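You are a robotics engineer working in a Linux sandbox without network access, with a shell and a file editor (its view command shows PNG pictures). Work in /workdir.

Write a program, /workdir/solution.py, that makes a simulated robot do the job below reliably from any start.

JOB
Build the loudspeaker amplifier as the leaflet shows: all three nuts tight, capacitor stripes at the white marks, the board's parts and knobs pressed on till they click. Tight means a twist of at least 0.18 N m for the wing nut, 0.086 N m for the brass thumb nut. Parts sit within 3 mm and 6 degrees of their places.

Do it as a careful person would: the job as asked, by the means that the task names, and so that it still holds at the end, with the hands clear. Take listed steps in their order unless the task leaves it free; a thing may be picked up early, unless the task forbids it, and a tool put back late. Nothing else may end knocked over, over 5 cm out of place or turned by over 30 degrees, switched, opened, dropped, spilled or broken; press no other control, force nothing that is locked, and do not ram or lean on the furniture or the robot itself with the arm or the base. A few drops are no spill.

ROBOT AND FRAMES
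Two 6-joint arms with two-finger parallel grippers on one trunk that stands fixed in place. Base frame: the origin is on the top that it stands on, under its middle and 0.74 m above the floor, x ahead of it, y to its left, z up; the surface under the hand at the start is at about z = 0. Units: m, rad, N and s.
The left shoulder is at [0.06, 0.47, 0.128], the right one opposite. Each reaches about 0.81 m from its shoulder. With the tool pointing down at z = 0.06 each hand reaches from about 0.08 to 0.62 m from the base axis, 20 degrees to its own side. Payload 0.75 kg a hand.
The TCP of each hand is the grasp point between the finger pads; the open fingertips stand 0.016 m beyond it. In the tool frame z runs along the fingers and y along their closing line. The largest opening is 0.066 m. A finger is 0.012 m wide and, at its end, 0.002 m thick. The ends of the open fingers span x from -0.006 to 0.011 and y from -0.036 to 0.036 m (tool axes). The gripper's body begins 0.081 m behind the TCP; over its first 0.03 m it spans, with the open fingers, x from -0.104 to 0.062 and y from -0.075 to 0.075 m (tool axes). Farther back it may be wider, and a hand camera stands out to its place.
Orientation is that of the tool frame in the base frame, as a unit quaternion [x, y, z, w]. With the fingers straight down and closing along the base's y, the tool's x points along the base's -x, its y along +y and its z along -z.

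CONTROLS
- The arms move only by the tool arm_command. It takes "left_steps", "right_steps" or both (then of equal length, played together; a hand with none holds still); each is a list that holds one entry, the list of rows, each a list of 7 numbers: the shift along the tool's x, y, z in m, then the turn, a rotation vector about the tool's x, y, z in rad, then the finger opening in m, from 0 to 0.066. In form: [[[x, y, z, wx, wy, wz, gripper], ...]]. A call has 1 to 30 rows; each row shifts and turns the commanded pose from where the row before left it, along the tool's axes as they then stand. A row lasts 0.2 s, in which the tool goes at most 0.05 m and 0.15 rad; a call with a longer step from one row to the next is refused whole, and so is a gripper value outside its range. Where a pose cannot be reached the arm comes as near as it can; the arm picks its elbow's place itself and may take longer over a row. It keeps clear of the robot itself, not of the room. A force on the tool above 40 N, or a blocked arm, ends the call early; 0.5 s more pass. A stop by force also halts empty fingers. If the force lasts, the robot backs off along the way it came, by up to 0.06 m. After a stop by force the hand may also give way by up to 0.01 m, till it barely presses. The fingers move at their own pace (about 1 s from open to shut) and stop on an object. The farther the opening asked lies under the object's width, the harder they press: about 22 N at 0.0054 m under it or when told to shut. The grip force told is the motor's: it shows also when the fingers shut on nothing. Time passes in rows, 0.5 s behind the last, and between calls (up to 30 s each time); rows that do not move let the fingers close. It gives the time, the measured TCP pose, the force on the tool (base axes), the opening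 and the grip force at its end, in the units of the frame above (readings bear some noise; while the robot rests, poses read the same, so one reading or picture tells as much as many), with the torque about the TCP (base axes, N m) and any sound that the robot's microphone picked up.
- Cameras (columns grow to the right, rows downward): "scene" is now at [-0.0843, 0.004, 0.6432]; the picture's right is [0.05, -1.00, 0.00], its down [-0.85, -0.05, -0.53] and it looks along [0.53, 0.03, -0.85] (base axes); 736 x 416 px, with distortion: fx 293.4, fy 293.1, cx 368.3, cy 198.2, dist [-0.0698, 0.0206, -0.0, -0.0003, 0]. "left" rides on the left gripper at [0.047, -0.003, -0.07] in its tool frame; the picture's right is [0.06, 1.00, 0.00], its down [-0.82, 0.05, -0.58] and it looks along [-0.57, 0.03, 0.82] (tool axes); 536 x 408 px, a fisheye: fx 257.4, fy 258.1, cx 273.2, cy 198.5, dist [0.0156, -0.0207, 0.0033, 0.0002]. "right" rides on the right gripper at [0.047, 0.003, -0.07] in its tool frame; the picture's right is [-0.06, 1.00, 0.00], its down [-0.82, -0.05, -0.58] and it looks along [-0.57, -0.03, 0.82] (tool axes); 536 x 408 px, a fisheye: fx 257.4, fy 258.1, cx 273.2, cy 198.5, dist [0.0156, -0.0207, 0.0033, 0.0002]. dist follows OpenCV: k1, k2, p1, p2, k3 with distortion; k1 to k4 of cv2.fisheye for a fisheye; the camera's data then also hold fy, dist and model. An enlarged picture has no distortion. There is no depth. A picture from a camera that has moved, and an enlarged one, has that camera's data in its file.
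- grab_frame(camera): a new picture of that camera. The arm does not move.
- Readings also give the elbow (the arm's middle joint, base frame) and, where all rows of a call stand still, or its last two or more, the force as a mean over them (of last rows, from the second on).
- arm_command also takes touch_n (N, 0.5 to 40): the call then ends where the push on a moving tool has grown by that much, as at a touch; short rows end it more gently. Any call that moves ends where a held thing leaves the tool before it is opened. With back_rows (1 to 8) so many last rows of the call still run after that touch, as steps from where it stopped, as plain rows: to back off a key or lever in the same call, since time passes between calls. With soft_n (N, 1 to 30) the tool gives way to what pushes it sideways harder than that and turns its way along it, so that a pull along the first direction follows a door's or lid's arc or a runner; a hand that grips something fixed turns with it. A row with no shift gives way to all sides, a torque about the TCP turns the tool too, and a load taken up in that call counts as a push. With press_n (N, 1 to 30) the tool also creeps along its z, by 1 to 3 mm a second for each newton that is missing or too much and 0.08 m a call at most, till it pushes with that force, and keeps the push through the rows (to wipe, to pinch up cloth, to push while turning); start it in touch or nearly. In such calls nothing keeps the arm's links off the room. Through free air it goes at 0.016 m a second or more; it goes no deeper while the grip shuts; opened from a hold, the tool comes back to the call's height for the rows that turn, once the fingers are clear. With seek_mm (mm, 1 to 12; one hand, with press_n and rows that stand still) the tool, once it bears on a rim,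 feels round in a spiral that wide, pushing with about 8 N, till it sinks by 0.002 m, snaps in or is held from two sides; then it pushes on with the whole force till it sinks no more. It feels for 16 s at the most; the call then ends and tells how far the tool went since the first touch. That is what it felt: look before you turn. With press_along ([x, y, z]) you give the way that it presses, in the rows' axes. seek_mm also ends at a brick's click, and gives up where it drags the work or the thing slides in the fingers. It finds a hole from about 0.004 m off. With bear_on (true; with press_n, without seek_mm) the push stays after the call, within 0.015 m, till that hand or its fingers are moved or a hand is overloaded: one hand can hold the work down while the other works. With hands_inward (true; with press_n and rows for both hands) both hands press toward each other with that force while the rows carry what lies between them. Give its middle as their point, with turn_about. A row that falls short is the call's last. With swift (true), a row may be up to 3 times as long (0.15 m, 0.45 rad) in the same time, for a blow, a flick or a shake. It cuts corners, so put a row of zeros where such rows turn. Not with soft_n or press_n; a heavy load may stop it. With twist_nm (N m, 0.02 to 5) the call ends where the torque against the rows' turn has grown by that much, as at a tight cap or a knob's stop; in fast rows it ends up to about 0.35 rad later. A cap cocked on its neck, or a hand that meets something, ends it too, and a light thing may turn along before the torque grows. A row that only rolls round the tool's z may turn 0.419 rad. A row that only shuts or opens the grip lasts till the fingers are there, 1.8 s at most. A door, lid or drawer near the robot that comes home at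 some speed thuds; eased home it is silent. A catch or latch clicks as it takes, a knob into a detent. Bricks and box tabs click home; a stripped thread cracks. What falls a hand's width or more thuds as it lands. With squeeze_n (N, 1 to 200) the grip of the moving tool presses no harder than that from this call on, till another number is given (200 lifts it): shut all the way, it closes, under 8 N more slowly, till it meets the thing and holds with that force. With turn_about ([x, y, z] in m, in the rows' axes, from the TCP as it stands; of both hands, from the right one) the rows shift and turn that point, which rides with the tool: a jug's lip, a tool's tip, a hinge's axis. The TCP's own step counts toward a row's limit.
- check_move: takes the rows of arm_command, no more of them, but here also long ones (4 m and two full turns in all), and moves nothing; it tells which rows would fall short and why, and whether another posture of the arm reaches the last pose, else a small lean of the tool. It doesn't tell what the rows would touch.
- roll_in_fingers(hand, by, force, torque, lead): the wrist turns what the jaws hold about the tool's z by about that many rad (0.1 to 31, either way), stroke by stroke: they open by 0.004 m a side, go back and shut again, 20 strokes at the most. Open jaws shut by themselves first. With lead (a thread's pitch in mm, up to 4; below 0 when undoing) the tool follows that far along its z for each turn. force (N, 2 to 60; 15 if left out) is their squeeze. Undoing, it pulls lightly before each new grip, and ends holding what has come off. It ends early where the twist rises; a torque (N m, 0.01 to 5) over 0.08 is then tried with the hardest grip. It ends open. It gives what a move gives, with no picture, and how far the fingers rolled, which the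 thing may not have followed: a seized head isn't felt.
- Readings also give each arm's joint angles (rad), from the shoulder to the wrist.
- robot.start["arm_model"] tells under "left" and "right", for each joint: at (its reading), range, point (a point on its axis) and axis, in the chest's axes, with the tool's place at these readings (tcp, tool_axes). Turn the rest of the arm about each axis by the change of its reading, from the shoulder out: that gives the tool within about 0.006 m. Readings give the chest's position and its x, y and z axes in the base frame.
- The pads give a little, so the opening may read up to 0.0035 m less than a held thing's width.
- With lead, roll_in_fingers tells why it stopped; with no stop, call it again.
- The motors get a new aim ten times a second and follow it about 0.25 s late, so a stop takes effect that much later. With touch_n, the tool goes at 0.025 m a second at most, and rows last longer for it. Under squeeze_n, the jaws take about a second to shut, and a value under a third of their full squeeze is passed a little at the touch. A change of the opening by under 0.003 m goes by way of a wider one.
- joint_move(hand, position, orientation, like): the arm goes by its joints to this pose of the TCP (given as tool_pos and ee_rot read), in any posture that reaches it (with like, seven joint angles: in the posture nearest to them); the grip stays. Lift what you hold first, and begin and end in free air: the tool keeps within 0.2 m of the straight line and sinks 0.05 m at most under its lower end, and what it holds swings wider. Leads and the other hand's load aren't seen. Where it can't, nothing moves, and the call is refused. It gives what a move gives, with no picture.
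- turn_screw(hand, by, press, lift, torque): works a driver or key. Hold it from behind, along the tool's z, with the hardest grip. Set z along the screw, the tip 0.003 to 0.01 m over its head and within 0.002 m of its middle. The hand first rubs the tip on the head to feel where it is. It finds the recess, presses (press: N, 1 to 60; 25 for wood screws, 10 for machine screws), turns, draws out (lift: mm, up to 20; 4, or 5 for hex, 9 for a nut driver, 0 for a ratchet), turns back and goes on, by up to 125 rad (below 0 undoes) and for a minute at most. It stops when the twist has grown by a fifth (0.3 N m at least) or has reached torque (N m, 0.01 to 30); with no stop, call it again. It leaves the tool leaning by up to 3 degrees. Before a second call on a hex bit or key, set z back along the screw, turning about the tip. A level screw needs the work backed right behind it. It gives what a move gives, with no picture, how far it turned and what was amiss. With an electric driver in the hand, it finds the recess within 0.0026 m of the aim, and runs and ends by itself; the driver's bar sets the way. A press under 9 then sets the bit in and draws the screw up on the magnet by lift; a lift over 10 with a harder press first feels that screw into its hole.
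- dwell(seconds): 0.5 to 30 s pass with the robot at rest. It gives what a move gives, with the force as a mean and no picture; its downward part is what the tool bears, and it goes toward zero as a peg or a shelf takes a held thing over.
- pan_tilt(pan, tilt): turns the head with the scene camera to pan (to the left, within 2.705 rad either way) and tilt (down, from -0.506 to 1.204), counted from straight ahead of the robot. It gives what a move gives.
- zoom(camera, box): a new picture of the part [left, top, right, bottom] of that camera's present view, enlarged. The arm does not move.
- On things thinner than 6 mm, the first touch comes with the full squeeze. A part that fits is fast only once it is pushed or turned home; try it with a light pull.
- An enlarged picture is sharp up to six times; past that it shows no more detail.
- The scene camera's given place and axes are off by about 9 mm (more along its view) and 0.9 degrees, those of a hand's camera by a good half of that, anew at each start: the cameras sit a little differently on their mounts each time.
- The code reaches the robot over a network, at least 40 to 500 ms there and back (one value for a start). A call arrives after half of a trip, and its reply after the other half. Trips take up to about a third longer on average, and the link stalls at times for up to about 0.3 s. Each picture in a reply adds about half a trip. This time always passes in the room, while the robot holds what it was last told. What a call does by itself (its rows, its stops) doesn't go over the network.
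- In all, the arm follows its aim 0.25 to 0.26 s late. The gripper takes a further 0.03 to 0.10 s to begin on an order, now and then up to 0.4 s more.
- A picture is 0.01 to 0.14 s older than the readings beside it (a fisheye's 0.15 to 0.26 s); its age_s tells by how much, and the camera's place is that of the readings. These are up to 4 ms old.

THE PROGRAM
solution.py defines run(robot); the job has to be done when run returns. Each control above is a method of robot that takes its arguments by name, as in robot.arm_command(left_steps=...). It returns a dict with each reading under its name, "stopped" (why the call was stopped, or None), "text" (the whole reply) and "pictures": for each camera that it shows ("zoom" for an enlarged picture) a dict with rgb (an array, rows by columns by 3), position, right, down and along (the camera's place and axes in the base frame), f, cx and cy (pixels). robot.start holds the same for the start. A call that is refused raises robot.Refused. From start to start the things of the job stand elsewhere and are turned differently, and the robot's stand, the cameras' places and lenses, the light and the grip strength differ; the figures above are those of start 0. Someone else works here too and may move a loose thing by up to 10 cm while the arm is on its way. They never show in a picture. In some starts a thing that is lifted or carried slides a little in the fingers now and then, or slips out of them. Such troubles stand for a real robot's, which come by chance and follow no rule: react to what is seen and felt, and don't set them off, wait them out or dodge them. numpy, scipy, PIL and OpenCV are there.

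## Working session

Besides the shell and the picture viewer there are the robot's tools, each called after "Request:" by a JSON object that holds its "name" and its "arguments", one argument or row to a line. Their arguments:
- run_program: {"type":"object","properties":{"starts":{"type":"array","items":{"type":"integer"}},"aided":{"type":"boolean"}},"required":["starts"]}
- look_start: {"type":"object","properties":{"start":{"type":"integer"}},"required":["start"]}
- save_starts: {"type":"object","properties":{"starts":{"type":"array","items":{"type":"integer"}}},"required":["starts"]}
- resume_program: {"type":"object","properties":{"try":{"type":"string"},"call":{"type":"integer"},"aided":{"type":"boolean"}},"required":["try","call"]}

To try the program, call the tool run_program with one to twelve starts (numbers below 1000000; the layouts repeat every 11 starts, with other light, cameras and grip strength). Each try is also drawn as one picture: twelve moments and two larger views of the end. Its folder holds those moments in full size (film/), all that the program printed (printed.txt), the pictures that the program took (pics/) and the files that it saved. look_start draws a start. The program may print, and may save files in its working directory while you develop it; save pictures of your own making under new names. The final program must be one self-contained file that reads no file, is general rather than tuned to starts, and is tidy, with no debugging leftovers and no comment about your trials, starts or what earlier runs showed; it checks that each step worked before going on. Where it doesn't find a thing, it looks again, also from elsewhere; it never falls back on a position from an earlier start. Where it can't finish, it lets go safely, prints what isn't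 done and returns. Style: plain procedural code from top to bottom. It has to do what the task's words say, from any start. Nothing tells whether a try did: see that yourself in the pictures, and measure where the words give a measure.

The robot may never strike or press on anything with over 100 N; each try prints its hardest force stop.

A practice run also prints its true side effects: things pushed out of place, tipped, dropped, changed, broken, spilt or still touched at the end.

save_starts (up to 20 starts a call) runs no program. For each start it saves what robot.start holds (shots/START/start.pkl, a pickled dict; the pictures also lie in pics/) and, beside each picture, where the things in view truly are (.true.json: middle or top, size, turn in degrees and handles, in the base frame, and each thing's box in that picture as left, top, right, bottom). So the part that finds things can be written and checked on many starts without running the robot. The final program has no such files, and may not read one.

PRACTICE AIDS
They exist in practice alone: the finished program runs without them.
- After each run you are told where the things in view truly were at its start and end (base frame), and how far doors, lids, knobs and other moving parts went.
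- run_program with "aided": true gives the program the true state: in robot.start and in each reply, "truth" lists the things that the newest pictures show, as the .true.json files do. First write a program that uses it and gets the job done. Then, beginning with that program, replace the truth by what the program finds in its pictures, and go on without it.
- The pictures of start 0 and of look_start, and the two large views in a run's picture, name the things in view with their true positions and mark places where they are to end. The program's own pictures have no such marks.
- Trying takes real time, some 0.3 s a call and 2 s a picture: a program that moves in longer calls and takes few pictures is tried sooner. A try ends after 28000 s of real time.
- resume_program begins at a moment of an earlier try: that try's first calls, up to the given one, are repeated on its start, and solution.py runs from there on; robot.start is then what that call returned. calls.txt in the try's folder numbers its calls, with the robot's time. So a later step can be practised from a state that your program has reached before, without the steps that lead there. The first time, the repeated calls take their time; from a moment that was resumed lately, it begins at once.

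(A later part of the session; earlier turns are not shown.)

```bash
cd /workdir && cat src/d_vision.py src/e_survey.py
```

```text
# ---------------------------------------------------------------- matching drawings to pictures

def pixels(picture, points):
    seen = moved(inv(picture['pose']), points)
    return picture['f'] * seen[..., :2] / np.maximum(seen[..., 2:], 1e-3) + picture['centre']


def rays_through(picture, spots):
    flat = (np.asarray(spots, float) - picture['centre']) / picture['f']
    return np.concatenate([flat, np.ones_like(flat[..., :1])], -1) @ picture['pose'][:3, :3].T


def on_level(picture, spots, height):
    """Where the lines of sight through these pixels meet a level plane."""
    rays, eye = rays_through(picture, spots), picture['pose'][:3, 3]
    return eye + rays * (height - eye[2]) / np.minimum(rays[..., 2:], -1e-3)


def cast(shape, pose, eye, rays):
    """Distance to the first solid along each unit ray (inf for none), and that solid's paint."""
    eye, rays = moved(inv(pose), eye), rays @ pose[:3, :3]
    towards = shape['middle'] - eye
    ray, solid = np.nonzero((towards ** 2).sum(1) - (rays @ towards.T) ** 2 < shape['extent'] ** 2)
    slope = np.einsum('kpc,kc->kp', shape['normal'][solid], rays[ray]) + 1e-12
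    crossing = (shape['offset'] - shape['normal'] @ eye)[solid] / slope
    radius = np.where(shape['radius'] > 0, shape['radius'], 10.0)[solid]
    a = (rays[ray, :2] ** 2).sum(1) + 1e-12
    b = (rays[ray, :2] * towards[solid, :2]).sum(1)
    square = b * b - a * ((towards[solid, :2] ** 2).sum(1) - radius ** 2)
    root = np.sqrt(np.maximum(square, 0))
    near = np.maximum(np.where(slope < 0, crossing, -np.inf).max(1), (b - root) / a)
    far = np.minimum(np.where(slope > 0, crossing, np.inf).min(1), (b + root) / a)
    hits = np.nonzero((square > 0) & (near < far) & (near > 0))[0]
    hits = hits[np.argsort(-near[hits])]
    distance, paint = np.full(len(rays), np.inf), np.zeros(len(rays), int)
    distance[ray[hits]], paint[ray[hits]] = near[hits], shape['paint'][solid[hits]]
    return distance, paint


def cast_all(things, eye, rays):
    """As cast, for several (shape, pose) pairs; also tells which of them is hit (-1 for none)."""
    distance, paint, which = np.full(len(rays), np.inf), np.zeros(len(rays), int), np.full(len(rays), -1)
    for index, (shape, pose) in enumerate(things):
        reach, colour = cast(shape, pose, eye, rays)
        nearer = reach < distance
        distance[nearer], paint[nearer], which[nearer] = reach[nearer], colour[nearer], index
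    return distance, paint, which


def outline(picture, shape, pose, others=(), step=5.0):
    """The thing's edges as this picture should show them, with the paints on their two sides."""
    eye = picture['pose'][:3, 3]
    local_eye = moved(inv(pose), eye)
    pixel = max(norm(local_eye - shape['centre']), 0.05) / picture['f']
    use = np.nonzero(shape['rank'] % max(1, int(step * pixel / shape['pitch'] + 0.5)) == 0)[0]
    local, side = shape['point'][use], shape['side'][use, None]
    away = (local_eye - local) * [1, 1, 0]
    share = np.minimum(shape['radius'][shape['owner'][use], None] * abs(side) / norm(away, axis=1)[:, None], 1)
    local = local + share ** 2 * away + side * share * np.sqrt(1 - share ** 2) * np.cross(UP, away)
    point = moved(pose, local)
    spot = pixels(picture, point)
    height, width = picture['rgb'].shape[:2]
    keep = (spot > 3).all(1) & (spot < [width - 4, height - 4]).all(1) & ((point - eye) @ picture['pose'][:3, 2] > 0.02)
    use, local, point, spot = use[keep], local[keep], point[keep], spot[keep]
    things = [(shape, pose), *others]
    along = pixels(picture, point + 0.1 * MM * shape['direction'][use] @ pose[:3, :3].T) - spot
    keep = cast_all(things, eye, unit(point - eye))[0] > norm(point - eye, axis=1) - 0.3 * MM
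    keep &= norm(along, axis=1) > 0.2 * 0.1 * MM * picture['f'] / norm(point - eye, axis=1)
    local, point, spot, normal = local[keep], point[keep], spot[keep], unit(along[keep])[:, ::-1] * [1, -1]
    rays = unit(rays_through(picture, np.vstack([spot - 1.2 * normal, spot + 1.2 * normal])))
    distance, paint, which = (value.reshape(2, -1) for value in cast_all(things, eye, rays))
    flip = distance[1] < distance[0]
    normal[flip] *= -1
    paint[:, flip], which[:, flip] = paint[::-1, flip], which[::-1, flip]
    keep = (which[0] == 0) & (paint[0] != paint[1])
    return dict(local=local[keep], spot=spot[keep], normal=normal[keep], inner=paint[0, keep], outer=paint[1, keep])


def to_hsv(picture, rgb):
    return cv2.cvtColor(rgb.astype(np.float32) * picture['gain'], cv2.COLOR_RGB2HSV)


def likeness(hsv, paint):
    """How well colours fit a paint, from 0 to 1."""
    hue0, hue1, sat0, sat1, val0, val1 = np.moveaxis(PAINT_RANGES[paint], -1, 0)
    hue = np.abs((hsv[..., 0] - (hue0 + hue1) / 2 + 180) % 360 - 180) - (hue1 - hue0) / 2
    sat = np.maximum(sat0 - hsv[..., 1], hsv[..., 1] - sat1)
    val = np.maximum(val0 - hsv[..., 2], hsv[..., 2] - val1)
    return np.clip(1 - np.maximum(np.maximum(hue / 8, sat / 0.12), val / 0.12), 0, 1)


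def match_edges(picture, edges, span):
    """Looks up to span pixels to both sides of each edge point: offset of the best edge, and its merit."""
    steps = np.arange(-span - 3, span + 4, dtype=np.float32)
    across = edges['spot'][:, None] + edges['normal'][:, None] * steps[:, None]
    along = edges['normal'][:, None, ::-1] * [1, -1]
    profile = sum(cv2.remap(picture['rgb'], (across + k * along).astype(np.float32), None, cv2.INTER_LINEAR,
                            borderMode=cv2.BORDER_REPLICATE).astype(np.float32) for k in (-1.2, 0, 1.2)) / 3
    light = profile ** 1.5
    change = norm(light[:, 2:] - light[:, :-2], axis=2)
    contrast = norm(profile[:, 4:-2] - profile[:, 2:-4], axis=2) / (20 + 0.25 * profile[:, 3:-3].max(2))
    hsv = to_hsv(picture, profile)
    inner, outer = (likeness(hsv, edges[side][:, None]) for side in ('inner', 'outer'))
    before, after = np.maximum(inner[:, :-6], inner[:, 1:-5]), np.minimum(inner[:, 6:], inner[:, 5:-1])
    beyond = np.where(edges['outer'][:, None] == PAINT['any'], 1 - after, np.maximum(outer[:, 6:], outer[:, 5:-1]))
    left, middle, right = change[:, 1:-3], change[:, 2:-2], change[:, 3:-1]
    merit = contrast ** 2 / (contrast ** 2 + 0.3 ** 2) * (0.2 + 0.8 * before) * (0.4 + 0.6 * beyond)
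    merit *= (middle >= left) & (middle > right)
    best = (merit * (1 - 0.5 * (steps[3:-3] / span) ** 2) * (1 + 0.1 * np.minimum(contrast, 2))).argmax(1)
    pick = np.arange(len(best)), best
    fine = 0.5 * (right - left)[pick] / np.maximum((2 * middle - left - right)[pick], 1e-6)
    return best - span + np.clip(fine, -0.5, 0.5), merit[pick]


def spread(shifts, turns, axes=np.eye(3)):
    """The weight of a belief about a pose, from its spreads (mm and degrees) along three axes."""
    weight = np.zeros((6, 6))
    weight[:3, :3] = axes[:3, :3] / (np.ones(3) * shifts * MM) ** 2 @ axes[:3, :3].T
    weight[3:, 3:] = axes[:3, :3] / np.radians(np.ones(3) * turns) ** 2 @ axes[:3, :3].T
    return weight


def edge_slopes(picture, point, normal, origin):
    """How each edge point moves across its edge (pixels) when the thing is nudged."""
    seen = moved(inv(picture['pose']), point)
    slope = np.c_[normal, -(normal * seen[:, :2]).sum(1) / seen[:, 2]] * picture['f'] / seen[:, 2:]
    slope = slope @ picture['pose'][:3, :3].T
    return np.c_[slope, np.cross(point - origin, slope)]


def fit(picture, shape, pose, belief, others=(), spans=(8, 5, 3, 2), expected=None, step=5.0):
    """Moves the drawing onto the picture's edges. The belief ties it to the expected pose.

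    Gives the pose, a score from 0 to 1, the number of edge points in view and what they tell (a weight).
    """
    expected = pose if expected is None else expected
    found = dict(pose=pose, score=0.0, count=0, weight=np.zeros((6, 6)))
    for span in spans:
        edges = outline(picture, shape, pose, others, step)
        if len(edges['spot']) < 8:
            return found
        offset, merit = match_edges(picture, edges, span)
        goal = edges['spot'] + offset[:, None] * edges['normal']
        for scale in (span, span / 2, span / 3, span / 4):
            point = moved(pose, edges['local'])
            miss = ((goal - pixels(picture, point)) * edges['normal']).sum(1)
            slopes = edge_slopes(picture, point, edges['normal'], pose[:3, 3])
            trust = merit / (1 + (miss / scale) ** 2) ** 2 / 1.5
            weight = slopes.T * trust @ slopes
            pull = slopes.T @ (trust * miss) + belief @ twist_between(pose, expected)
            pose = nudged(pose, np.linalg.solve(weight + belief, pull))
        found = dict(pose=pose, score=float(np.mean(merit / (1 + (miss / 1.2) ** 4))), count=len(miss), weight=weight)
    return found


def facing(picture, point, radius, pixel):
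    """The picture around a point, as a camera turned towards it would show it at this size of pixel."""
    eye = picture['pose'][:3, 3]
    along = unit(point - eye)
    right = unit(np.cross(picture['pose'][:3, 1], along))
    half = int(radius / pixel) + 4
    view = dict(pose=frame(np.c_[right, np.cross(along, right), along], eye), f=norm(point - eye) / pixel,
                centre=np.array([half, half], float), gain=picture['gain'])
    finer = int(np.clip(picture['f'] / view['f'] + 0.5, 1, 4))
    axis = (np.arange((2 * half + 1) * finer) + 0.5) / finer - 0.5
    source = pixels(picture, eye + rays_through(view, np.stack(np.meshgrid(axis, axis), -1))).astype(np.float32)
    rgb = cv2.remap(picture['rgb'], source, None, cv2.INTER_LINEAR, borderMode=cv2.BORDER_REPLICATE)
    view['rgb'] = cv2.resize(rgb, (2 * half + 1, 2 * half + 1), interpolation=cv2.INTER_AREA)
    return view


def search(picture, shape, poses, reach, others=(), detail=22):
    """Slides the drawing, in each of these poses, up to reach over the picture. Gives the poses, best first."""
    pixel = shape['size'] / detail
    view = facing(picture, moved(poses[0], shape['centre']), reach + 1.3 * shape['size'], pixel)
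    smooth = cv2.GaussianBlur(view['rgb'].astype(np.float32), (0, 0), 0.7)
    scale = 4 * (20 + 0.25 * smooth.max(2))
    dx, dy = cv2.Sobel(smooth, -1, 1, 0), cv2.Sobel(smooth, -1, 0, 1)
    strength = [norm(dx * np.cos(a) + dy * np.sin(a), axis=2) / scale for a in np.arange(8) * np.pi / 8]
    strength = [np.maximum(strength[k] - 0.7 * strength[(k + 4) % 8], 0) for k in range(8)]
    hsv = to_hsv(view, view['rgb'])
    maps = np.array([cv2.blur(s / (s + 0.25), (2, 2), anchor=(0, 0)) for s in strength] +
                    [likeness(hsv, paint) for paint in range(len(PAINTS))], np.float32)
    side, limit = maps.shape[1], int(reach / pixel)
    slides = np.stack(np.meshgrid(*[np.arange(-limit, limit + 1)] * 2), -1).reshape(-1, 2)
    slides = slides[norm(slides, axis=1) <= limit + 0.5]
    results = []
    for pose in poses:
        edges = outline(view, shape, pose, others, 2.5)
        if len(edges['spot']) < 8:
            continue
        way = np.round(np.arctan2(edges['normal'][:, 1], edges['normal'][:, 0]) * 8 / np.pi).astype(int) % 8
        free = edges['outer'] == PAINT['any']
        layer = np.r_[way, 8 + edges['inner'], 8 + np.where(free, edges['inner'], edges['outer'])]
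        spot = np.vstack([edges['spot'], edges['spot'] + 0.5 - 1.6 * edges['normal'],
                          edges['spot'] + 0.5 + 1.6 * edges['normal']]).astype(int).clip(limit, side - 1 - limit)
        weight = np.r_[np.full(len(way), 0.45), np.full(len(way), 0.35), np.where(free, -0.2, 0.2)].astype(np.float32)
        index = ((layer * side + spot[:, 1]) * side + spot[:, 0]).astype(np.int32)
        score = maps.ravel()[(slides @ [1, side]).astype(np.int32)[:, None] + index] @ weight + 0.2 * free.sum()
        middle = moved(pose, shape['centre'])
        place = on_level(view, pixels(view, middle) + slides[score.argmax()], middle[2])
        results.append((score.max() / (len(way) + 4), shift(*(place - middle)) @ pose))
    return [pose for _, pose in sorted(results, key=lambda result: -result[0])]


# ---------------------------------------------------------------- what is where

# WORLD holds what is known of the room: the pose of each fixture and the list of loose things.
WORLD = dict(things=[], obstacles=[])
GOOD_SCORE = 0.42


def fixtures():
    return [(SHAPES[kind], WORLD[kind]) for kind in FIXTURES if kind in WORLD]


def things_in_place(but=None):
    return [(SHAPES[thing['kind']], thing['pose']) for thing in WORLD['things']
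            if thing is not but and thing['pose'] is not None]


def near(things, point, radius):
    return [(shape, pose) for shape, pose in things if norm(moved(pose, shape['centre']) - point) < radius + shape['size']]


def level_at(point):
    """The height of the surface that a small thing would rest on here."""
    level = 0.0
    decks = [(WORLD[kind], size, height) for kind, size, height in
             (('small tray', (113, 82), 14), ('large tray', (135, 90), 8), ('chassis', (135, 70), PLATE))]
    decks += [(WORLD['large tray'] @ shift(0.098, y), (13, 13), 20) for y in (-0.048, 0.048)]
    decks += [(thing['pose'], (75, 55), 0) for thing in WORLD['things'] if thing['kind'] == 'board' and thing['done']]
    for pose, size, height in decks:
        if (abs(moved(inv(pose), point)[:2]) < np.array(size) * MM).all():
            level = max(level, pose[2, 3] + height * MM)
    return level


def tray_seats(kind):
    return [WORLD['small tray'] @ shift(x * MM, y * MM, 14 * MM) @ about_z(np.pi / 2) for x, y in TRAY_HOLES.get(kind, ())]


def turns(kind, count):
    ways = PARTS[kind][2]
    return [about_z(angle) for angle in np.arange(count // ways if ways else 1) * 2 * np.pi / count]


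def rest_poses(kind, level):
    """The ways a thing can rest on a surface, each with its middle above the origin."""
    shape = SHAPES[kind]
    ways = []
    if kind not in ('card', 'fuse', 'sink'):
        ways += [(turn, -shape['low'][2]) for turn in turns(kind, 36 if kind == 'board' else 24)]
    if kind in ('thumb nut', 'red knob', 'black knob'):
        ways.append((about_x(np.pi), shape['high'][2]))
    if kind not in ('board', 'pad', 'disc', 'transformer'):
        rolls = turns(kind, 3) if kind == 'capacitor' else [np.eye(4)]
        ways += [(about_z(angle) @ about_x(np.pi / 2) @ roll, shape['high'][1])
                 for angle in np.arange(12 if kind == 'spacer' else 24) * np.pi / 12 for roll in rolls]
    return [frame(turn, (*-moved(turn, shape['centre'])[:2], level + height)) for turn, height in ways]


def best_fit(picture, kind, poses, reach, belief, others, tries=3):
    """Searches for a thing in these poses and fits the likeliest ones."""
    shape = SHAPES[kind]
    best = dict(pose=poses[0], score=0.0, count=0, weight=np.zeros((6, 6)))
    for pose in search(picture, shape, poses, reach, others, 45 if shape['size'] > 0.06 else 22)[:tries]:
        middle = moved(pose, shape['centre'])
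        rough = facing(picture, middle, 1.5 * shape['size'], shape['size'] / (110 if shape['size'] > 0.06 else 40))
        found = fit(rough, shape, pose, belief, others, (7, 5, 3), step=3)
        found = fit(picture, shape, found['pose'], belief, others, (5, 3, 2), pose)
        if found['score'] > best['score']:
            best = found
    return best


def examine(picture, kind, spot, others):
    """Tries a thing of this kind at a spot of a scene picture, on each surface that it could stand on."""
    shape = SHAPES[kind]
    belief = spread((10, 10, 8), (7, 7, 15)) if kind == 'board' else spread((10, 10, 0.7), (3, 3, 15))
    rise = shape['centre'][2] - shape['low'][2]
    around = [on_level(picture, spot, height + rise) + (dx, dy, 0) for height in (0, 0.02)
              for dx, dy in ((0, 0), (0.008, 0), (-0.008, 0), (0, 0.008), (0, -0.008))]
    best = dict(score=0.0)
    for level in [0.014] if kind == 'board' else sorted({level_at(point) for point in around}):
        point = on_level(picture, spot, level + rise)
        poses = [shift(*point[:2]) @ pose for pose in rest_poses(kind, level)]
        poses += [seat @ turn for seat in tray_seats(kind) if norm(seat[:2, 3] - point[:2]) < 0.02 and level > 0.01
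                  for turn in turns(kind, 24 if kind == 'capacitor' else 2)]
        found = best_fit(picture, kind, poses, 0.006 + 0.3 * shape['size'], belief, near(others, point, 0.06))
        if kind != 'board' and abs(level_at(moved(found['pose'], shape['centre'])) - level) > MM:
            found['score'] *= 0.8
        if found['score'] > best['score']:
            best = found
    return best


def shrunk(picture, factor):
    return dict(picture, rgb=cv2.resize(picture['rgb'], None, fx=1 / factor, fy=1 / factor, interpolation=cv2.INTER_AREA),
                f=picture['f'] / factor, centre=(picture['centre'] + 0.5) / factor - 0.5)


def in_work_area(points):
    x, y = points[..., 0], points[..., 1]
    inside = (x > -0.07) & (x < 0.68) & (y > WORLD['kit edge'] - 0.025) & (y < WORLD['wall'] - 0.01)
    for foot, right, left in WORLD['leaflets']:
        inside &= (x < foot) | (y < right) | (y > left)
    for cx, cy, radius in ((0, 0, 0.055), (0.05, 0.47, 0.105), (0.05, -0.47, 0.105)):
        inside &= np.hypot(x - cx, y - cy) > radius
    return inside


def paint_spots(picture, kind, known):
    """Middles of the patches of a thing's paint in a scene picture that no known thing accounts for."""
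    small = shrunk(picture, 2)
    mask = likeness(to_hsv(small, small['rgb']), PAINT[PARTS[kind][1]]) > 0.75
    spots = np.c_[columns, rows]
    keep = in_work_area(on_level(small, spots, 0.008))
    eye = small['pose'][:3, 3]
    keep[keep] = np.isinf(cast_all([(grown(shape), pose) for shape, pose in known], eye,
                                   unit(rays_through(small, spots[keep])))[0])
    mask[rows[~keep], columns[~keep]] = False
    mask = cv2.morphologyEx(mask.astype(np.uint8), cv2.MORPH_OPEN, np.ones((2, 2)))
    count, _, stats, middles = cv2.connectedComponentsWithStats(cv2.morphologyEx(mask, cv2.MORPH_CLOSE, np.ones((7, 7))))
    spots = []
    for index in range(1, count):
        size = SHAPES[kind]['size'] * small['f'] / norm(on_level(small, middles[index], 0) - eye)
        if (0.02 if kind == 'wing nut' else 0.2) < stats[index, cv2.CC_STAT_AREA] / size ** 2 < 6:
            spots.append(middles[index] * 2 + 0.5)
    return spots


def grown(shape, margin=1.5 * MM):
    """The shape made a little larger all round, for ray casting."""
    return dict(shape, offset=shape['offset'] + margin, extent=shape['extent'] + 2 * margin,
                radius=np.where(shape['radius'] > 0, shape['radius'] + margin, 0))


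def find_kind(picture, kind):
    """All the unknown things of one kind that a scene picture shows, the surest first."""
    known = things_in_place()
    masked = known + [(SHAPES['chassis'], WORLD['chassis'])] * (PARTS[kind][1] in ('grey', 'white'))
    found = [examine(picture, kind, spot, known + fixtures()[1:]) for spot in paint_spots(picture, kind, masked)]
    sure = []
    for candidate in sorted(found, key=lambda one: -one['score']):
        if candidate['score'] > GOOD_SCORE and all(norm(candidate['pose'][:3, 3] - one['pose'][:3, 3]) > 0.012 for one in sure):
            sure.append(candidate)
    note('find', kind, [round(one['score'], 2) for one in found])  # DBG
    return sure


def top_view(picture):
    """The bench seen straight from above: its colours and the place of each cell."""
    x, y = np.meshgrid(np.arange(0.0, 0.7, 0.003), np.arange(-0.5, 0.66, 0.003), indexing='ij')
    points = np.stack([x, y, 0 * x], -1)
    small = shrunk(picture, 4)
    return cv2.remap(small['rgb'], pixels(small, points).astype(np.float32), None, cv2.INTER_LINEAR), points


def patches(mask, least):
    """The connected patches of a mask with at least so many cells, the largest first."""
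    count, labels, stats, _ = cv2.connectedComponentsWithStats(
        cv2.morphologyEx(mask.astype(np.uint8), cv2.MORPH_OPEN, np.ones((3, 3))))
    return [labels == 1 + index for index in np.argsort(-stats[1:, cv2.CC_STAT_AREA]) if stats[1 + index, cv2.CC_STAT_AREA] >= least]


def white_balance(colours, brightness=0.55):
    """Gains that make the chassis plate, of which these are colours, a middle grey."""
    return (brightness / np.maximum(np.median(colours, 0), 1)).astype(np.float32)


def find_fixtures(picture):
    """Finds the mat, the chassis and the trays, and corrects the picture's colours and its camera's pose by them."""
    top, points = top_view(picture)
    hsv = to_hsv(picture, top)
    blue = patches((abs(hsv[..., 0] - 210) < 16) & (hsv[..., 1] > 0.32), 150)
    if not blue:
        return False
    cells = points[np.any(blue, 0)]
    low, high = cells.min(0), cells.max(0)
    over_mat = ((points[..., 1] > low[1]) & (points[..., 1] < high[1]) & (points[..., 0] < high[0] + 0.012)
                & (points[..., 0] > 0.08))
    grey = patches(over_mat & (hsv[..., 1] < 0.26) & (hsv[..., 2] > 0.2) & (abs(hsv[..., 0] - 35) > 25) | over_mat & (hsv[..., 1] < 0.13), 1500)
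    if not grey:
        return False
    picture['gain'] = white_balance(top[grey[0]])
    hsv = to_hsv(picture, top)
    (x, y), sides, angle = cv2.minAreaRect(points[grey[0]][:, :2].astype(np.float32))
    lengthwise = np.radians(angle if sides[0] > sides[1] else angle + 90)
    loose = spread(15, 1.2)
    found = {'mat': best_fit(picture, 'mat', [shift(*(low + high) / 2) @ about_z(a) for a in (-0.03, 0, 0.03)], 0.02, loose, [], 1)}
    level_camera(picture, found)
    flat = spread((15, 15, 1), (0.3, 0.3, 3))
    found['chassis'] = best_fit(picture, 'chassis', [shift(x, y) @ about_z(lengthwise + a) for a in (0, np.pi)], 0.03, flat, [])
    middle = found['mat']['pose'][:3, 3]
    for kind, offset, reach in (('small tray', (-0.03, -0.25, 0), 0.07), ('large tray', (-0.03, 0.24, 0), 0.1)):
        poses = [shift(*middle + offset) @ about_z(a) for a in np.radians(np.arange(-42, 43, 3))]
        found[kind] = best_fit(picture, kind, poses, reach, flat, [(SHAPES['mat'], found['mat']['pose'])])
    for _ in range(2):
        for kind in FIXTURES:
            others = [(SHAPES[other], found[other]['pose']) for other in FIXTURES if other != kind]
            found[kind] = fit(picture, SHAPES[kind], found[kind]['pose'], spread(3, 0.5), others, (4, 3, 2))
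        level_camera(picture, found)
    note('fixtures', {kind: round(found[kind]['score'], 2) for kind in FIXTURES})  # DBG
    if min(one['score'] for one in found.values()) < 0.3:
        return False
    WORLD.update({kind: found[kind]['pose'] for kind in FIXTURES})
    WORLD['bench'] = shape_of([(paint, moved(WORLD[kind], corners), radius) for kind in FIXTURES
                               for paint, corners, radius in SOLIDS[kind]], 1.5)
    find_surroundings(picture)
    return True


def level_camera(picture, found):
    """Moves the camera so that the fixtures lie flat on the bench, and settles their poses."""
    total, pull, levers = np.diag(np.diag(spread(20, 2))[2:5]), np.zeros(3), {}
    for kind, one in found.items():
        x, y, z = one['pose'][:3, 3]
        levers[kind] = np.array([z, -one['pose'][1, 2], one['pose'][0, 2]]), np.array([[1, y, -x], [0, 1, 0], [0, 0, 1]])
        weight = inv(inv(one['weight'] + spread(50, 10))[2:5, 2:5] + inv(spread(0.7, 0.05))[2:5, 2:5])
        total += levers[kind][1].T @ weight @ levers[kind][1]
        pull -= levers[kind][1].T @ weight @ levers[kind][0]
    lift, roll, pitch = np.linalg.solve(total, pull)
    correction = frame(rotation([roll, pitch, 0]), (0, 0, lift))
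    picture['pose'] = correction @ picture['pose']
    for kind, one in found.items():
        weight = one['weight'] + spread(50, 10)
        off = levers[kind][0] + levers[kind][1] @ [lift, roll, pitch]
        dx, dy, turn = np.linalg.solve(weight[np.ix_([0, 1, 5], [0, 1, 5])], weight[[0, 1, 5], 2:5] @ off)
        pose = correction @ one['pose']
        one['pose'] = shift(pose[0, 3] + dx, pose[1, 3] + dy) @ about_z(heading(pose) + turn)


def find_surroundings(picture):
    """Finds what the arms have to keep clear of: the wall, the other kit on its red mat, the leaflets."""
    top, points = top_view(picture)
    hsv = to_hsv(picture, top)
    x, y = points[..., 0], points[..., 1]
    far, middle = WORLD['mat'][0, 3] + 0.1575, WORLD['mat'][1, 3]
    WORLD['wall'], WORLD['kit edge'] = middle + 0.52, middle - 0.395
    paper = (likeness(hsv, PAINT['wood']) < 0.5) & (hsv[..., 1] < 0.22) & (hsv[..., 2] > 0.4) & (x > far + 0.003)
    paper = cv2.morphologyEx((paper & (y < WORLD['wall'] - 0.03)).astype(np.uint8), cv2.MORPH_CLOSE, np.ones((3, 3)))
    WORLD['leaflets'] = []
    for patch in patches(paper, 250):
        foot = x[patch].min()
        across = y[patch & (x < foot + 0.035)]
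        if across.max() - across.min() > 0.04:
            WORLD['leaflets'].append((foot, across.min() - 0.004, across.max() + 0.004))
    wall, edge = WORLD['wall'] / MM, WORLD['kit edge'] / MM
    solids = [box('side', 300, wall + 100, 1600, 200, 0, 900), box('side', 330, edge - 210, 200, 400, 0, 12),
              box('side', 330, edge - 225, 200, 400, 0, 45), box('side', 330, edge - 250, 200, 400, 0, 75),
              rod('side', 0, 0, 110, 0, 700), rod('side', 50, 470, 240, 0, 80), rod('side', 50, -470, 240, 0, 80)]
    for foot, right, left in np.array(WORLD['leaflets']).reshape(-1, 3) / MM:
        solids.append(block('side', *([(x, y, z) for x, y in ((front, right), (950, right), (950, left), (front, left))]
                                      for front, z in ((foot, 0), (foot + 70, 330)))))
    WORLD['obstacles'] = [(shape_of(solids, 500), np.eye(4))]
```

```bash
cd /workdir && cat dev/base.py dev/lab.py dev/s1.py dev/m2.py dev/c1.py; cat mk.sh
```

```text
import numpy as np, cv2, time, pickle
from scipy.spatial.transform import Rotation as Ro
np.set_printoptions(precision=4,suppress=True,linewidth=170)
SH={'left':np.array([0.06,0.47,0.128]),'right':np.array([0.06,-0.47,0.128])}
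L1=np.hypot(0.0595,0.3);A1=np.arctan2(0.0595,0.3)
def Rz(a): c,s=np.cos(a),np.sin(a);return np.array([[c,-s,0],[s,c,0],[0,0,1.]])
def Ry(a): c,s=np.cos(a),np.sin(a);return np.array([[c,0,s],[0,1.,0],[-s,0,c]])
def Rx(a): c,s=np.cos(a),np.sin(a);return np.array([[1.,0,0],[0,c,-s],[0,s,c]])
def TT(R=None,p=(0,0,0)):
    T=np.eye(4)
    if R is not None: T[:3,:3]=R
    T[:3,3]=p;return T
inv=np.linalg.inv
def rv(R): return Ro.from_matrix(R[:3,:3]).as_rotvec()
def rm(v): return Ro.from_rotvec(v).as_matrix()
def chain(h,q):
    R1=Rz(q[0]);R2=R1@Ry(q[1]);R3=R2@Ry(q[2]);R4=R3@Rz(q[3]);R5=R4@Ry(q[4]);R6=R5@Rz(q[5])
    e=SH[h]+R2@[0.0595,0,0.3];w=e+0.3*R3[:,2];p=w+0.2*R6[:,2]
    return TT(R6,p),[SH[h],SH[h],e,w,w,w],[R1[:,2],R2[:,1],R3[:,1],R4[:,2],R5[:,1],R6[:,2]]
def fk(h,q): return chain(h,q)[0]
def jac(h,q):
    T,P,A=chain(h,q)
    return np.array([np.r_[np.cross(a,T[:3,3]-p),a] for p,a in zip(P,A)]).T
def ik(h,T):
    w=T[:3,3]-0.2*T[:3,2]-SH[h];q1=np.arctan2(w[1],w[0]);r=np.hypot(w[0],w[1]);d=np.hypot(r,w[2])
    c=(d*d-L1*L1-0.09)/(2*L1*0.3)
    if abs(c)>1: return None
    g=np.arccos(c);q2=np.arctan2(r,w[2])-np.arctan2(0.3*np.sin(g),L1+0.3*np.cos(g))-A1;q3=g+A1
    M=(Rz(q1)@Ry(q2+q3)).T@T[:3,:3]
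    return np.array([q1,q2,q3,np.arctan2(M[1,2],M[0,2]),np.arccos(np.clip(M[2,2],-1,1)),np.arctan2(M[2,1],-M[2,0])])
def pose(r,h): return TT(Ro.from_quat(r[h+'_ee_rot']).as_matrix(),r[h+'_tool_pos'])
def down(p,yaw=0,tilt=0,roll=0): return TT(Rz(yaw)@Ry(np.pi)@Ry(tilt)@Rx(roll),p)
def camT(pic): return TT(np.array([pic['right'],pic['down'],pic['along']]).T,pic['position'])
S={}
def init(robot):
    S.update(robot=robot,r=robot.start,log=[],npic=0)
    for h in SH: S[h]=dict(C=pose(robot.start,h),w=0.066)
def rec(kind,r,**k):
    e={a:b for a,b in r.items() if a not in('pictures',)};e.update(kind=kind,C={h:S[h]['C'].copy() for h in SH},**k)
    e['pics']=r.get('pictures')
    S['log'].append(e)
def save(): pickle.dump(S['log'],open('log.pkl','wb'))
def send(h,Ts,hold=1,**k):
    C=S[h]['C'];rows=[]
    for T in Ts:
        D=inv(C)@T;rows.append([*map(float,D[:3,3]),*map(float,rv(D)),S[h]['w']]);C=T
    rows+=[[0,0,0,0,0,0,S[h]['w']]]*hold
    for i in range(0,len(rows),30):
        r=S['robot'].arm_command(**{h+'_steps':[rows[i:i+30]]},**k)
        if r['stopped']: C=pose(r,h);print('STOP',r['stopped'][:100]);break
    S[h]['C']=C;S['r']=r;rec('move',r,hand=h,Ts=Ts,hold=hold);return r
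def line(h,T,step=0.04,rstep=0.14,hold=1,**k):
    C=S[h]['C'];v=rv(C[:3,:3].T@T[:3,:3]);d=T[:3,3]-C[:3,3]
    n=max(1,int(np.ceil(max(np.linalg.norm(d)/step,np.linalg.norm(v)/rstep))))
    return send(h,[TT(C[:3,:3]@rm(v*i/n),C[:3,3]+d*i/n) for i in range(1,n+1)],hold,**k)
def jmove(h,T,hold=1):
    a=ik(h,S[h]['C']);b=ik(h,T);n=1
    while True:
        Ts=[fk(h,a+(b-a)*i/n) for i in range(n+1)]
        if all(np.linalg.norm(x[:3,3]-y[:3,3])<0.045 and np.linalg.norm(rv(inv(x)@y))<0.145 for x,y in zip(Ts,Ts[1:])): break
        n+=1
    return send(h,Ts[1:],hold)
def grab(c,tag=''):
    r=S['robot'].grab_frame(camera=c);rec('pic',r,cam=c,tag=tag,read=S['r']);return r['pictures'][c]
def zoom(c,box,tag=''):
    r=S['robot'].zoom(camera=c,box=[float(b) for b in box]);rec('pic',r,cam=c,tag=tag,read=S['r']);return r['pictures']['zoom']
def project(pic,P,T=None):
    T=camT(pic) if T is None else T
    X=(np.atleast_2d(P)-T[:3,3])@T[:3,:3];x=X[:,:2]/X[:,2:]
    m=pic.get('model');k=pic.get('dist')
    if m=='fisheye':
        r=np.hypot(X[:,0],X[:,1])+1e-12;t=np.arctan2(r,X[:,2]);x=X[:,:2]*(t*(1+k[0]*t**2+k[1]*t**4+k[2]*t**6+k[3]*t**8)/r)[:,None]
    elif m=='radial':
        r2=(x**2).sum(1)[:,None];x=x*(1+k[0]*r2+k[1]*r2**2+k[4]*r2**3)
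    return x*[pic['f'],pic.get('fy',pic['f'])]+[pic['cx'],pic['cy']]
def truth(name,r=None):
    return [t for t in (r or S['robot'].start)['truth'] if name in t['name']]
import sys,os,time,pickle,glob
sys.path.insert(0,'/workdir/dev')
for _f in sorted(glob.glob('/workdir/src/*.py')): exec(compile(open(_f).read(),_f,'exec'))
exec(open('/workdir/dev/load.py').read())
from mont import mont
np.set_printoptions(precision=3,suppress=True,linewidth=170)
def topic(p,gain=(1,1,1)):
    return dict(rgb=p['rgb'],f=p['f'],centre=np.array([p['cx'],p['cy']]),pose=frame(np.array([p['right'],p['down'],p['along']]).T@np.eye(3),p['position']),gain=np.array(gain,'f')/255)
def ortho(p):
    u,_,v=np.linalg.svd(p['pose'][:3,:3]);p['pose'][:3,:3]=u@v;return p
def draw(pic,things,scale=1,others=(),crop=True,step=3,margin=1.15,size=None):
    E=[outline(pic,s,T,[t for j,t in enumerate(things) if j!=i]+list(others),step) for i,(s,T) in enumerate(things)]
    im=pic['rgb'][:,:,::-1];o=np.zeros(2,int)
    sp=np.vstack([e['spot'] for e in E])
    if crop and len(sp):
        c=(sp.min(0)+sp.max(0))/2;h=(sp.max(0)-sp.min(0))/2*margin+6
        if size: h[:]=h.max()
        o=np.maximum(c-h,0).astype(int);e=(c+h).astype(int);im=im[o[1]:e[1],o[0]:e[0]]
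    if size: scale=size/max(im.shape[:2])
    im=cv2.resize(im,None,fx=scale,fy=scale,interpolation=cv2.INTER_CUBIC if scale>1 else cv2.INTER_AREA)
    for e in E:
        if len(e['spot'])==0: continue
        off,m=match_edges(pic,e,2)
        for s,a,b in zip((e['spot']-o+0.5)*scale-0.5,off,m):
            cv2.circle(im,tuple(int(v) for v in s*8),7,(0,255,0) if abs(a)<1 and b>0.3 else (255,0,255),-1,cv2.LINE_AA,3)
    return im
def show(ims,cols=3,w=1800): mont(ims,'/workdir/pics/a.png',cols,w)
def rdpose(r,h):
    from scipy.spatial.transform import Rotation as Ro
    return frame(Ro.from_quat(r[h+'_ee_rot']).as_matrix(),r[h+'_tool_pos'])

from scipy.spatial import cKDTree
def fitdims(build,par,views,free=None,rounds=(6,4,3,2,2),prior=1.5,verbose=True,step=3):
    """views: dicts pic,pose,belief,others,w,key (views with one key share the pose)"""
    par=dict(par);free=list(par) if free is None else free;p0=dict(par);n=len(free);G={}
    for i,v in enumerate(views): v.setdefault('exp',v['pose'].copy());G.setdefault(v.get('key',i),[]).append(v)
    mk=lambda p,v:build(p,v) if build.__code__.co_varnames[1:2]==("v",) else build(p)
    for span in rounds:
        cache={};data=[]
        for g in G.values():
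            rows=[]
            for v in g:
                ck=v.get('w')
                if ck not in cache: cache[ck]=mk(par,v),[mk(dict(par,**{k:par[k]+1e-5}),v) for k in free]
                sh,D=cache[ck];pic=v['pic']
                e=outline(pic,sh,v['pose'],v.get('others',()),step);v['score']=0
                if len(e['spot'])<8: continue
                off,m=match_edges(pic,e,span);v['score']=np.mean(m/(1+(off/1.2)**4))
                eye=moved(inv(v['pose']),pic['pose'][:3,3])
                def loc(s):
                    l=s['point'];side=s['side'][:,None];away=(eye-l)*[1,1,0];sh_=np.minimum(s['radius'][s['owner'],None]*abs(side)/norm(away,axis=1)[:,None],1)
                    return l+sh_**2*away+side*sh_*np.sqrt(1-sh_**2)*np.cross(UP,away)
                L=loc(sh);idx=cKDTree(L).query(e['local'])[1]
                Jp=edge_slopes(pic,moved(v['pose'],e['local']),e['normal'],v['pose'][:3,3])
                Jd=np.array([(Jp[:,:3]*((loc(d)[idx]-L[idx])@v['pose'][:3,:3].T)).sum(1)/1e-5 if len(d['point'])==len(L) else 0*off for d in D]).reshape(n,len(off)).T
                rows.append(np.c_[Jp,Jd,off,m])
            if rows: data.append([g,np.vstack(rows),np.zeros(6)])
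        d=np.zeros(n)
        for sc in(span,span/2,span/3,span/4):
            A=np.eye(n)/prior**2;b=np.array([p0[k]-par[k] for k in free])/prior**2;keep=[]
            for g,R,x in data:
                v=g[0];Jp,Jd,off,m=R[:,:6],R[:,6:-2],R[:,-2],R[:,-1];w=m/(1+((off-Jp@x-Jd@d)/sc)**2)**2
                Hp=inv(Jp.T*w@Jp+v['belief']);X=Jd.T*w@Jp;gp=Jp.T@(w*off)+v['belief']@twist_between(v['pose'],v['exp'])
                A+=Jd.T*w@Jd-X@Hp@X.T;b+=Jd.T@(w*off)-X@Hp@gp;keep.append((Hp,X,gp))
            d=np.linalg.solve(A,b)
            for dat,(Hp,X,gp) in zip(data,keep): dat[2]=Hp@(gp-X.T@d)
        for k,x in zip(free,d): par[k]+=x
        for g,R,x in data:
            for v in g: v['pose']=nudged(v['pose'],x)
    sd=np.sqrt(np.diag(inv(A)))
    if verbose: print(' '.join('%s=%.2f(%.2f)'%(k,par[k],s) for k,s in zip(free,sd)),'| score %.2f'%np.mean([v['score'] for v in views]))
    return par
def note(*a): NOTES.append(a)
NOTES=[]
def scenes(S=range(22,33)):
    for s in S:
        L,P=loadrun('010_start%d'%s);m=ortho(topic(mosaic([getpic(e) for e in P[1:17]])));yield s,m,L[-1]['truth']
exec(open('dev/lab.py').read())
SC=pickle.load(open('dev/scenecal2.pkl','rb'));ims=[];W={}
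for s,m,tr in scenes([int(a) for a in sys.argv[1:]] or range(22,33)):
    t0=time.time();NOTES.clear();WORLD.clear();WORLD.update(things=[])
    ok=find_fixtures(m)
    print(s,ok,NOTES,twist_between(SC[s],m['pose'])*([1000]*3+[57.3]*3),m['gain']*255,np.round(WORLD.get('leaflets',0),2).tolist(),'%.1fs'%(time.time()-t0))
    if ok: ims.append(draw(shrunk(m,4),fixtures(),crop=False,step=4)[:380,:690]);W[s]=dict(WORLD),m['pose'],m['gain']
show(ims,3)
pickle.dump(W,open('dev/worlds.pkl','wb'))
__name__='x';exec(open('dev/m1.py').read())
def chassis(p):
    S=[box('shade',0,0,p['L'],p['W']-2*p['lt'],0,p['t']-0.05),box('grey',0,0,p['L'],p['W']-2*p['lt'],p['t']-0.05,p['t'])]+[box('black',0,s*(p['W']-p['lt'])/2,p['L'],p['lt'],0,p['lh']) for s in(-1,1)]
    S+=[rod('metal',p['bx'],0,p['bd'],p['t'],p['bh'])]+[rod('metal',p['cx']+a*66,p['cy']+b*46,p['sd'],p['t'],p['h1'] if a==b else p['h2']) for a in(-1,1) for b in(-1,1)]
    return shape_of(S,1.0,0.77)
pc=dict(L=270,W=140,lt=2,t=4,lh=12,bx=-91,bh=53,cx=50,cy=0,h1=28,h2=22,bd=6,sd=4)
def fingers(w):
    S=[]
    for s in(-1,1):
        h=w*500
        S.append(block('black',[(x,s*(h+y),-30) for x,y in((-18.7,4.6),(17,4.6),(17,22),(-18.7,22))],[(x,s*(h+y),16) for x,y in((-1.9,-.07),(8.05,-.07),(8.05,1.36),(-1.9,1.36))]))
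        S.append(block('black',[(x,s*(h+y),-70) for x,y in((-30,8),(20,8),(20,60),(-30,60))],[(x,s*(h+y),-30) for x,y in((-18.7,4.6),(17,4.6),(17,60),(-18.7,60))]))
    return shape_of(S,0.5,-20)
MO=pickle.load(open('dev/mounts.pkl','rb'))
def handviews(starts):
    for s in starts:
        L,P=loadrun('010_start%d'%s)
        for e in P:
            if e['tag']=='cal':
                h=e['cam'];p=ortho(topic(getpic(e)));T=rdpose(e['read'],h);p['pose']=T@MO[s,h]
                yield s,h,e,p,[(fingers(0.066),T)],L[-1]['truth']
def coarse(p,sh,T,oth,bel):
    c=search(p,sh,[T@about_z(a) for a in(-.09,-.045,0,.045,.09)],0.04,oth,detail=50)
    if not c: return dict(score=0,count=0,pose=T)
    return fit(p,sh,c[0],bel,oth,spans=(14,12,9,7,5,4,3,2))
if __name__=='x' and len(sys.argv)>1:
    V=[];sh=chassis(pc);sc=[]
    for s,h,e,p,oth,tr in handviews([22,24,27,30]):
        T=tpose([t for t in tr if 'chassis' in t['name']][0]);r=coarse(p,sh,T,oth,spread(15,4));sc.append(r['score'])
        if r['score']>0.5 and r['count']>120: V.append(dict(pic=p,pose=r['pose'],belief=spread(15,4),others=oth))
    print(np.round(sc,2),len(V))
    pc=fitdims(chassis,pc,V,['W','lt','t','lh','bx','bh','cx','cy','h1','h2','bd','sd'],rounds=(4,3,3,2),prior=3)
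    V=[v for v in V if v['score']>0.6];print(len(V))
    pc=fitdims(chassis,pc,V,['W','lt','t','lh','bx','bh','cx','cy','h1','h2','bd','sd'],rounds=(3,2,2,2),prior=3)
    show([draw(v['pic'],[(chassis(pc),v['pose'])],size=600,step=4,others=v['others']) for v in V[::len(V)//6][:6]],3)
def camrec(tag,h=None):
    S['log'][-1]['pics']={k:{a:b for a,b in v.items() if a!='rgb'} for k,v in S['log'][-1]['pics'].items()}
def run(robot):
    init(robot)
    rng=np.random.default_rng(int(abs(robot.start['left_ft_force'][0])*1000)+5)
    for h,s in(('left',1),('right',-1)):
        jmove(h,down([0.30,s*0.41,0.26],-s*0.2))
    S['r']=robot.pan_tilt(pan=0.0,tilt=1.0)
    sc=grab('scene','scene');camrec('')
    P=project(sc,[[x,y,0] for x in(-0.03,0.3,0.66) for y in(-0.42,0.58)])
    lo=P.min(0);hi=P.max(0);print(lo.round(),hi.round())
    for j in range(4):
        for i in range(4):
            u=100+i*119;v=78+j*66
            zoom('scene',[u,v,u+736/6,v+416/6],'tile');camrec('')
    ch=truth('chassis')[0];bd=truth('board')[0]
    for h,s in(('left',1),('right',-1)):
        for w in(0.012,0.04,0.066):
            S[h]['w']=w;send(h,[],hold=5);zoom(h,[273-150,230-150,273+150,230+150],'finger');camrec('')
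        n=0;Q=[]
        while len(Q)<16:
            t=bd if(h=='left' and len(Q)%2) else ch
            c=np.array(t['centre'])*[1,1,0]+Rz(np.radians(t['yaw']))@[rng.uniform(-.3,.3)*t['size'][0],0,0]
            v=c[:2]-SH[h][:2]
            R=Rz(np.arctan2(v[1],v[0]))@rm([rng.uniform(-.6,.6),rng.uniform(-.7,.3),0])@down([0,0,0],rng.uniform(-2.6,2.6))[:3,:3]
            d=rng.uniform(0.17,0.3)
            cam=c-R@np.array([-0.574,0,0.819])*d;T=TT(R,cam-R@[0.047,0,-0.07])
            q=ik(h,T)
            if q is None or q[2]<0.45 or q[4]<0.35 or q[4]>2.1 or abs(q[5])>2.8 or abs(q[3])>1.3 or q[1]<-0.4 or T[2,3]<0.115 or T[0,3]>0.42 or T[0,3]<0.12 or T[1,3]*s>0.42 or cam[2]<0.14 or (T@[-0.1,0,-0.1,1])[0]>0.5 or (T@[-0.1,0,-0.1,1])[2]<0.12: continue
            if np.hypot(*(T@[0,0,-0.12,1])[:2])<0.2: continue
            Q.append((q[5],T))
        Q.sort(key=lambda a:a[0])
        for _,T in Q:
            a=ik(h,S[h]['C']);b=ik(h,T)
            low=min(fk(h,a+(b-a)*f)[2,3] for f in np.linspace(0,1,9))
            if low<0.105:
                U=T.copy();C=S[h]['C'].copy();U[2,3]+=0.05;C[2,3]+=0.05
                if ik(h,U) is None or ik(h,C) is None: continue
                line(h,C,hold=0);jmove(h,U,hold=0)
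            jmove(h,T,hold=2)
            zoom(h,[273-170,180-170,273+170,180+170],'cal');camrec('')
        jmove(h,down([0.30,s*0.41,0.26],-s*0.2))
    S['log'].append(dict(kind='start',truth=robot.start['truth']))
    save()
#!/bin/sh
cd /workdir; cat "$@" > solution.py; python3 -m py_compile solution.py
```

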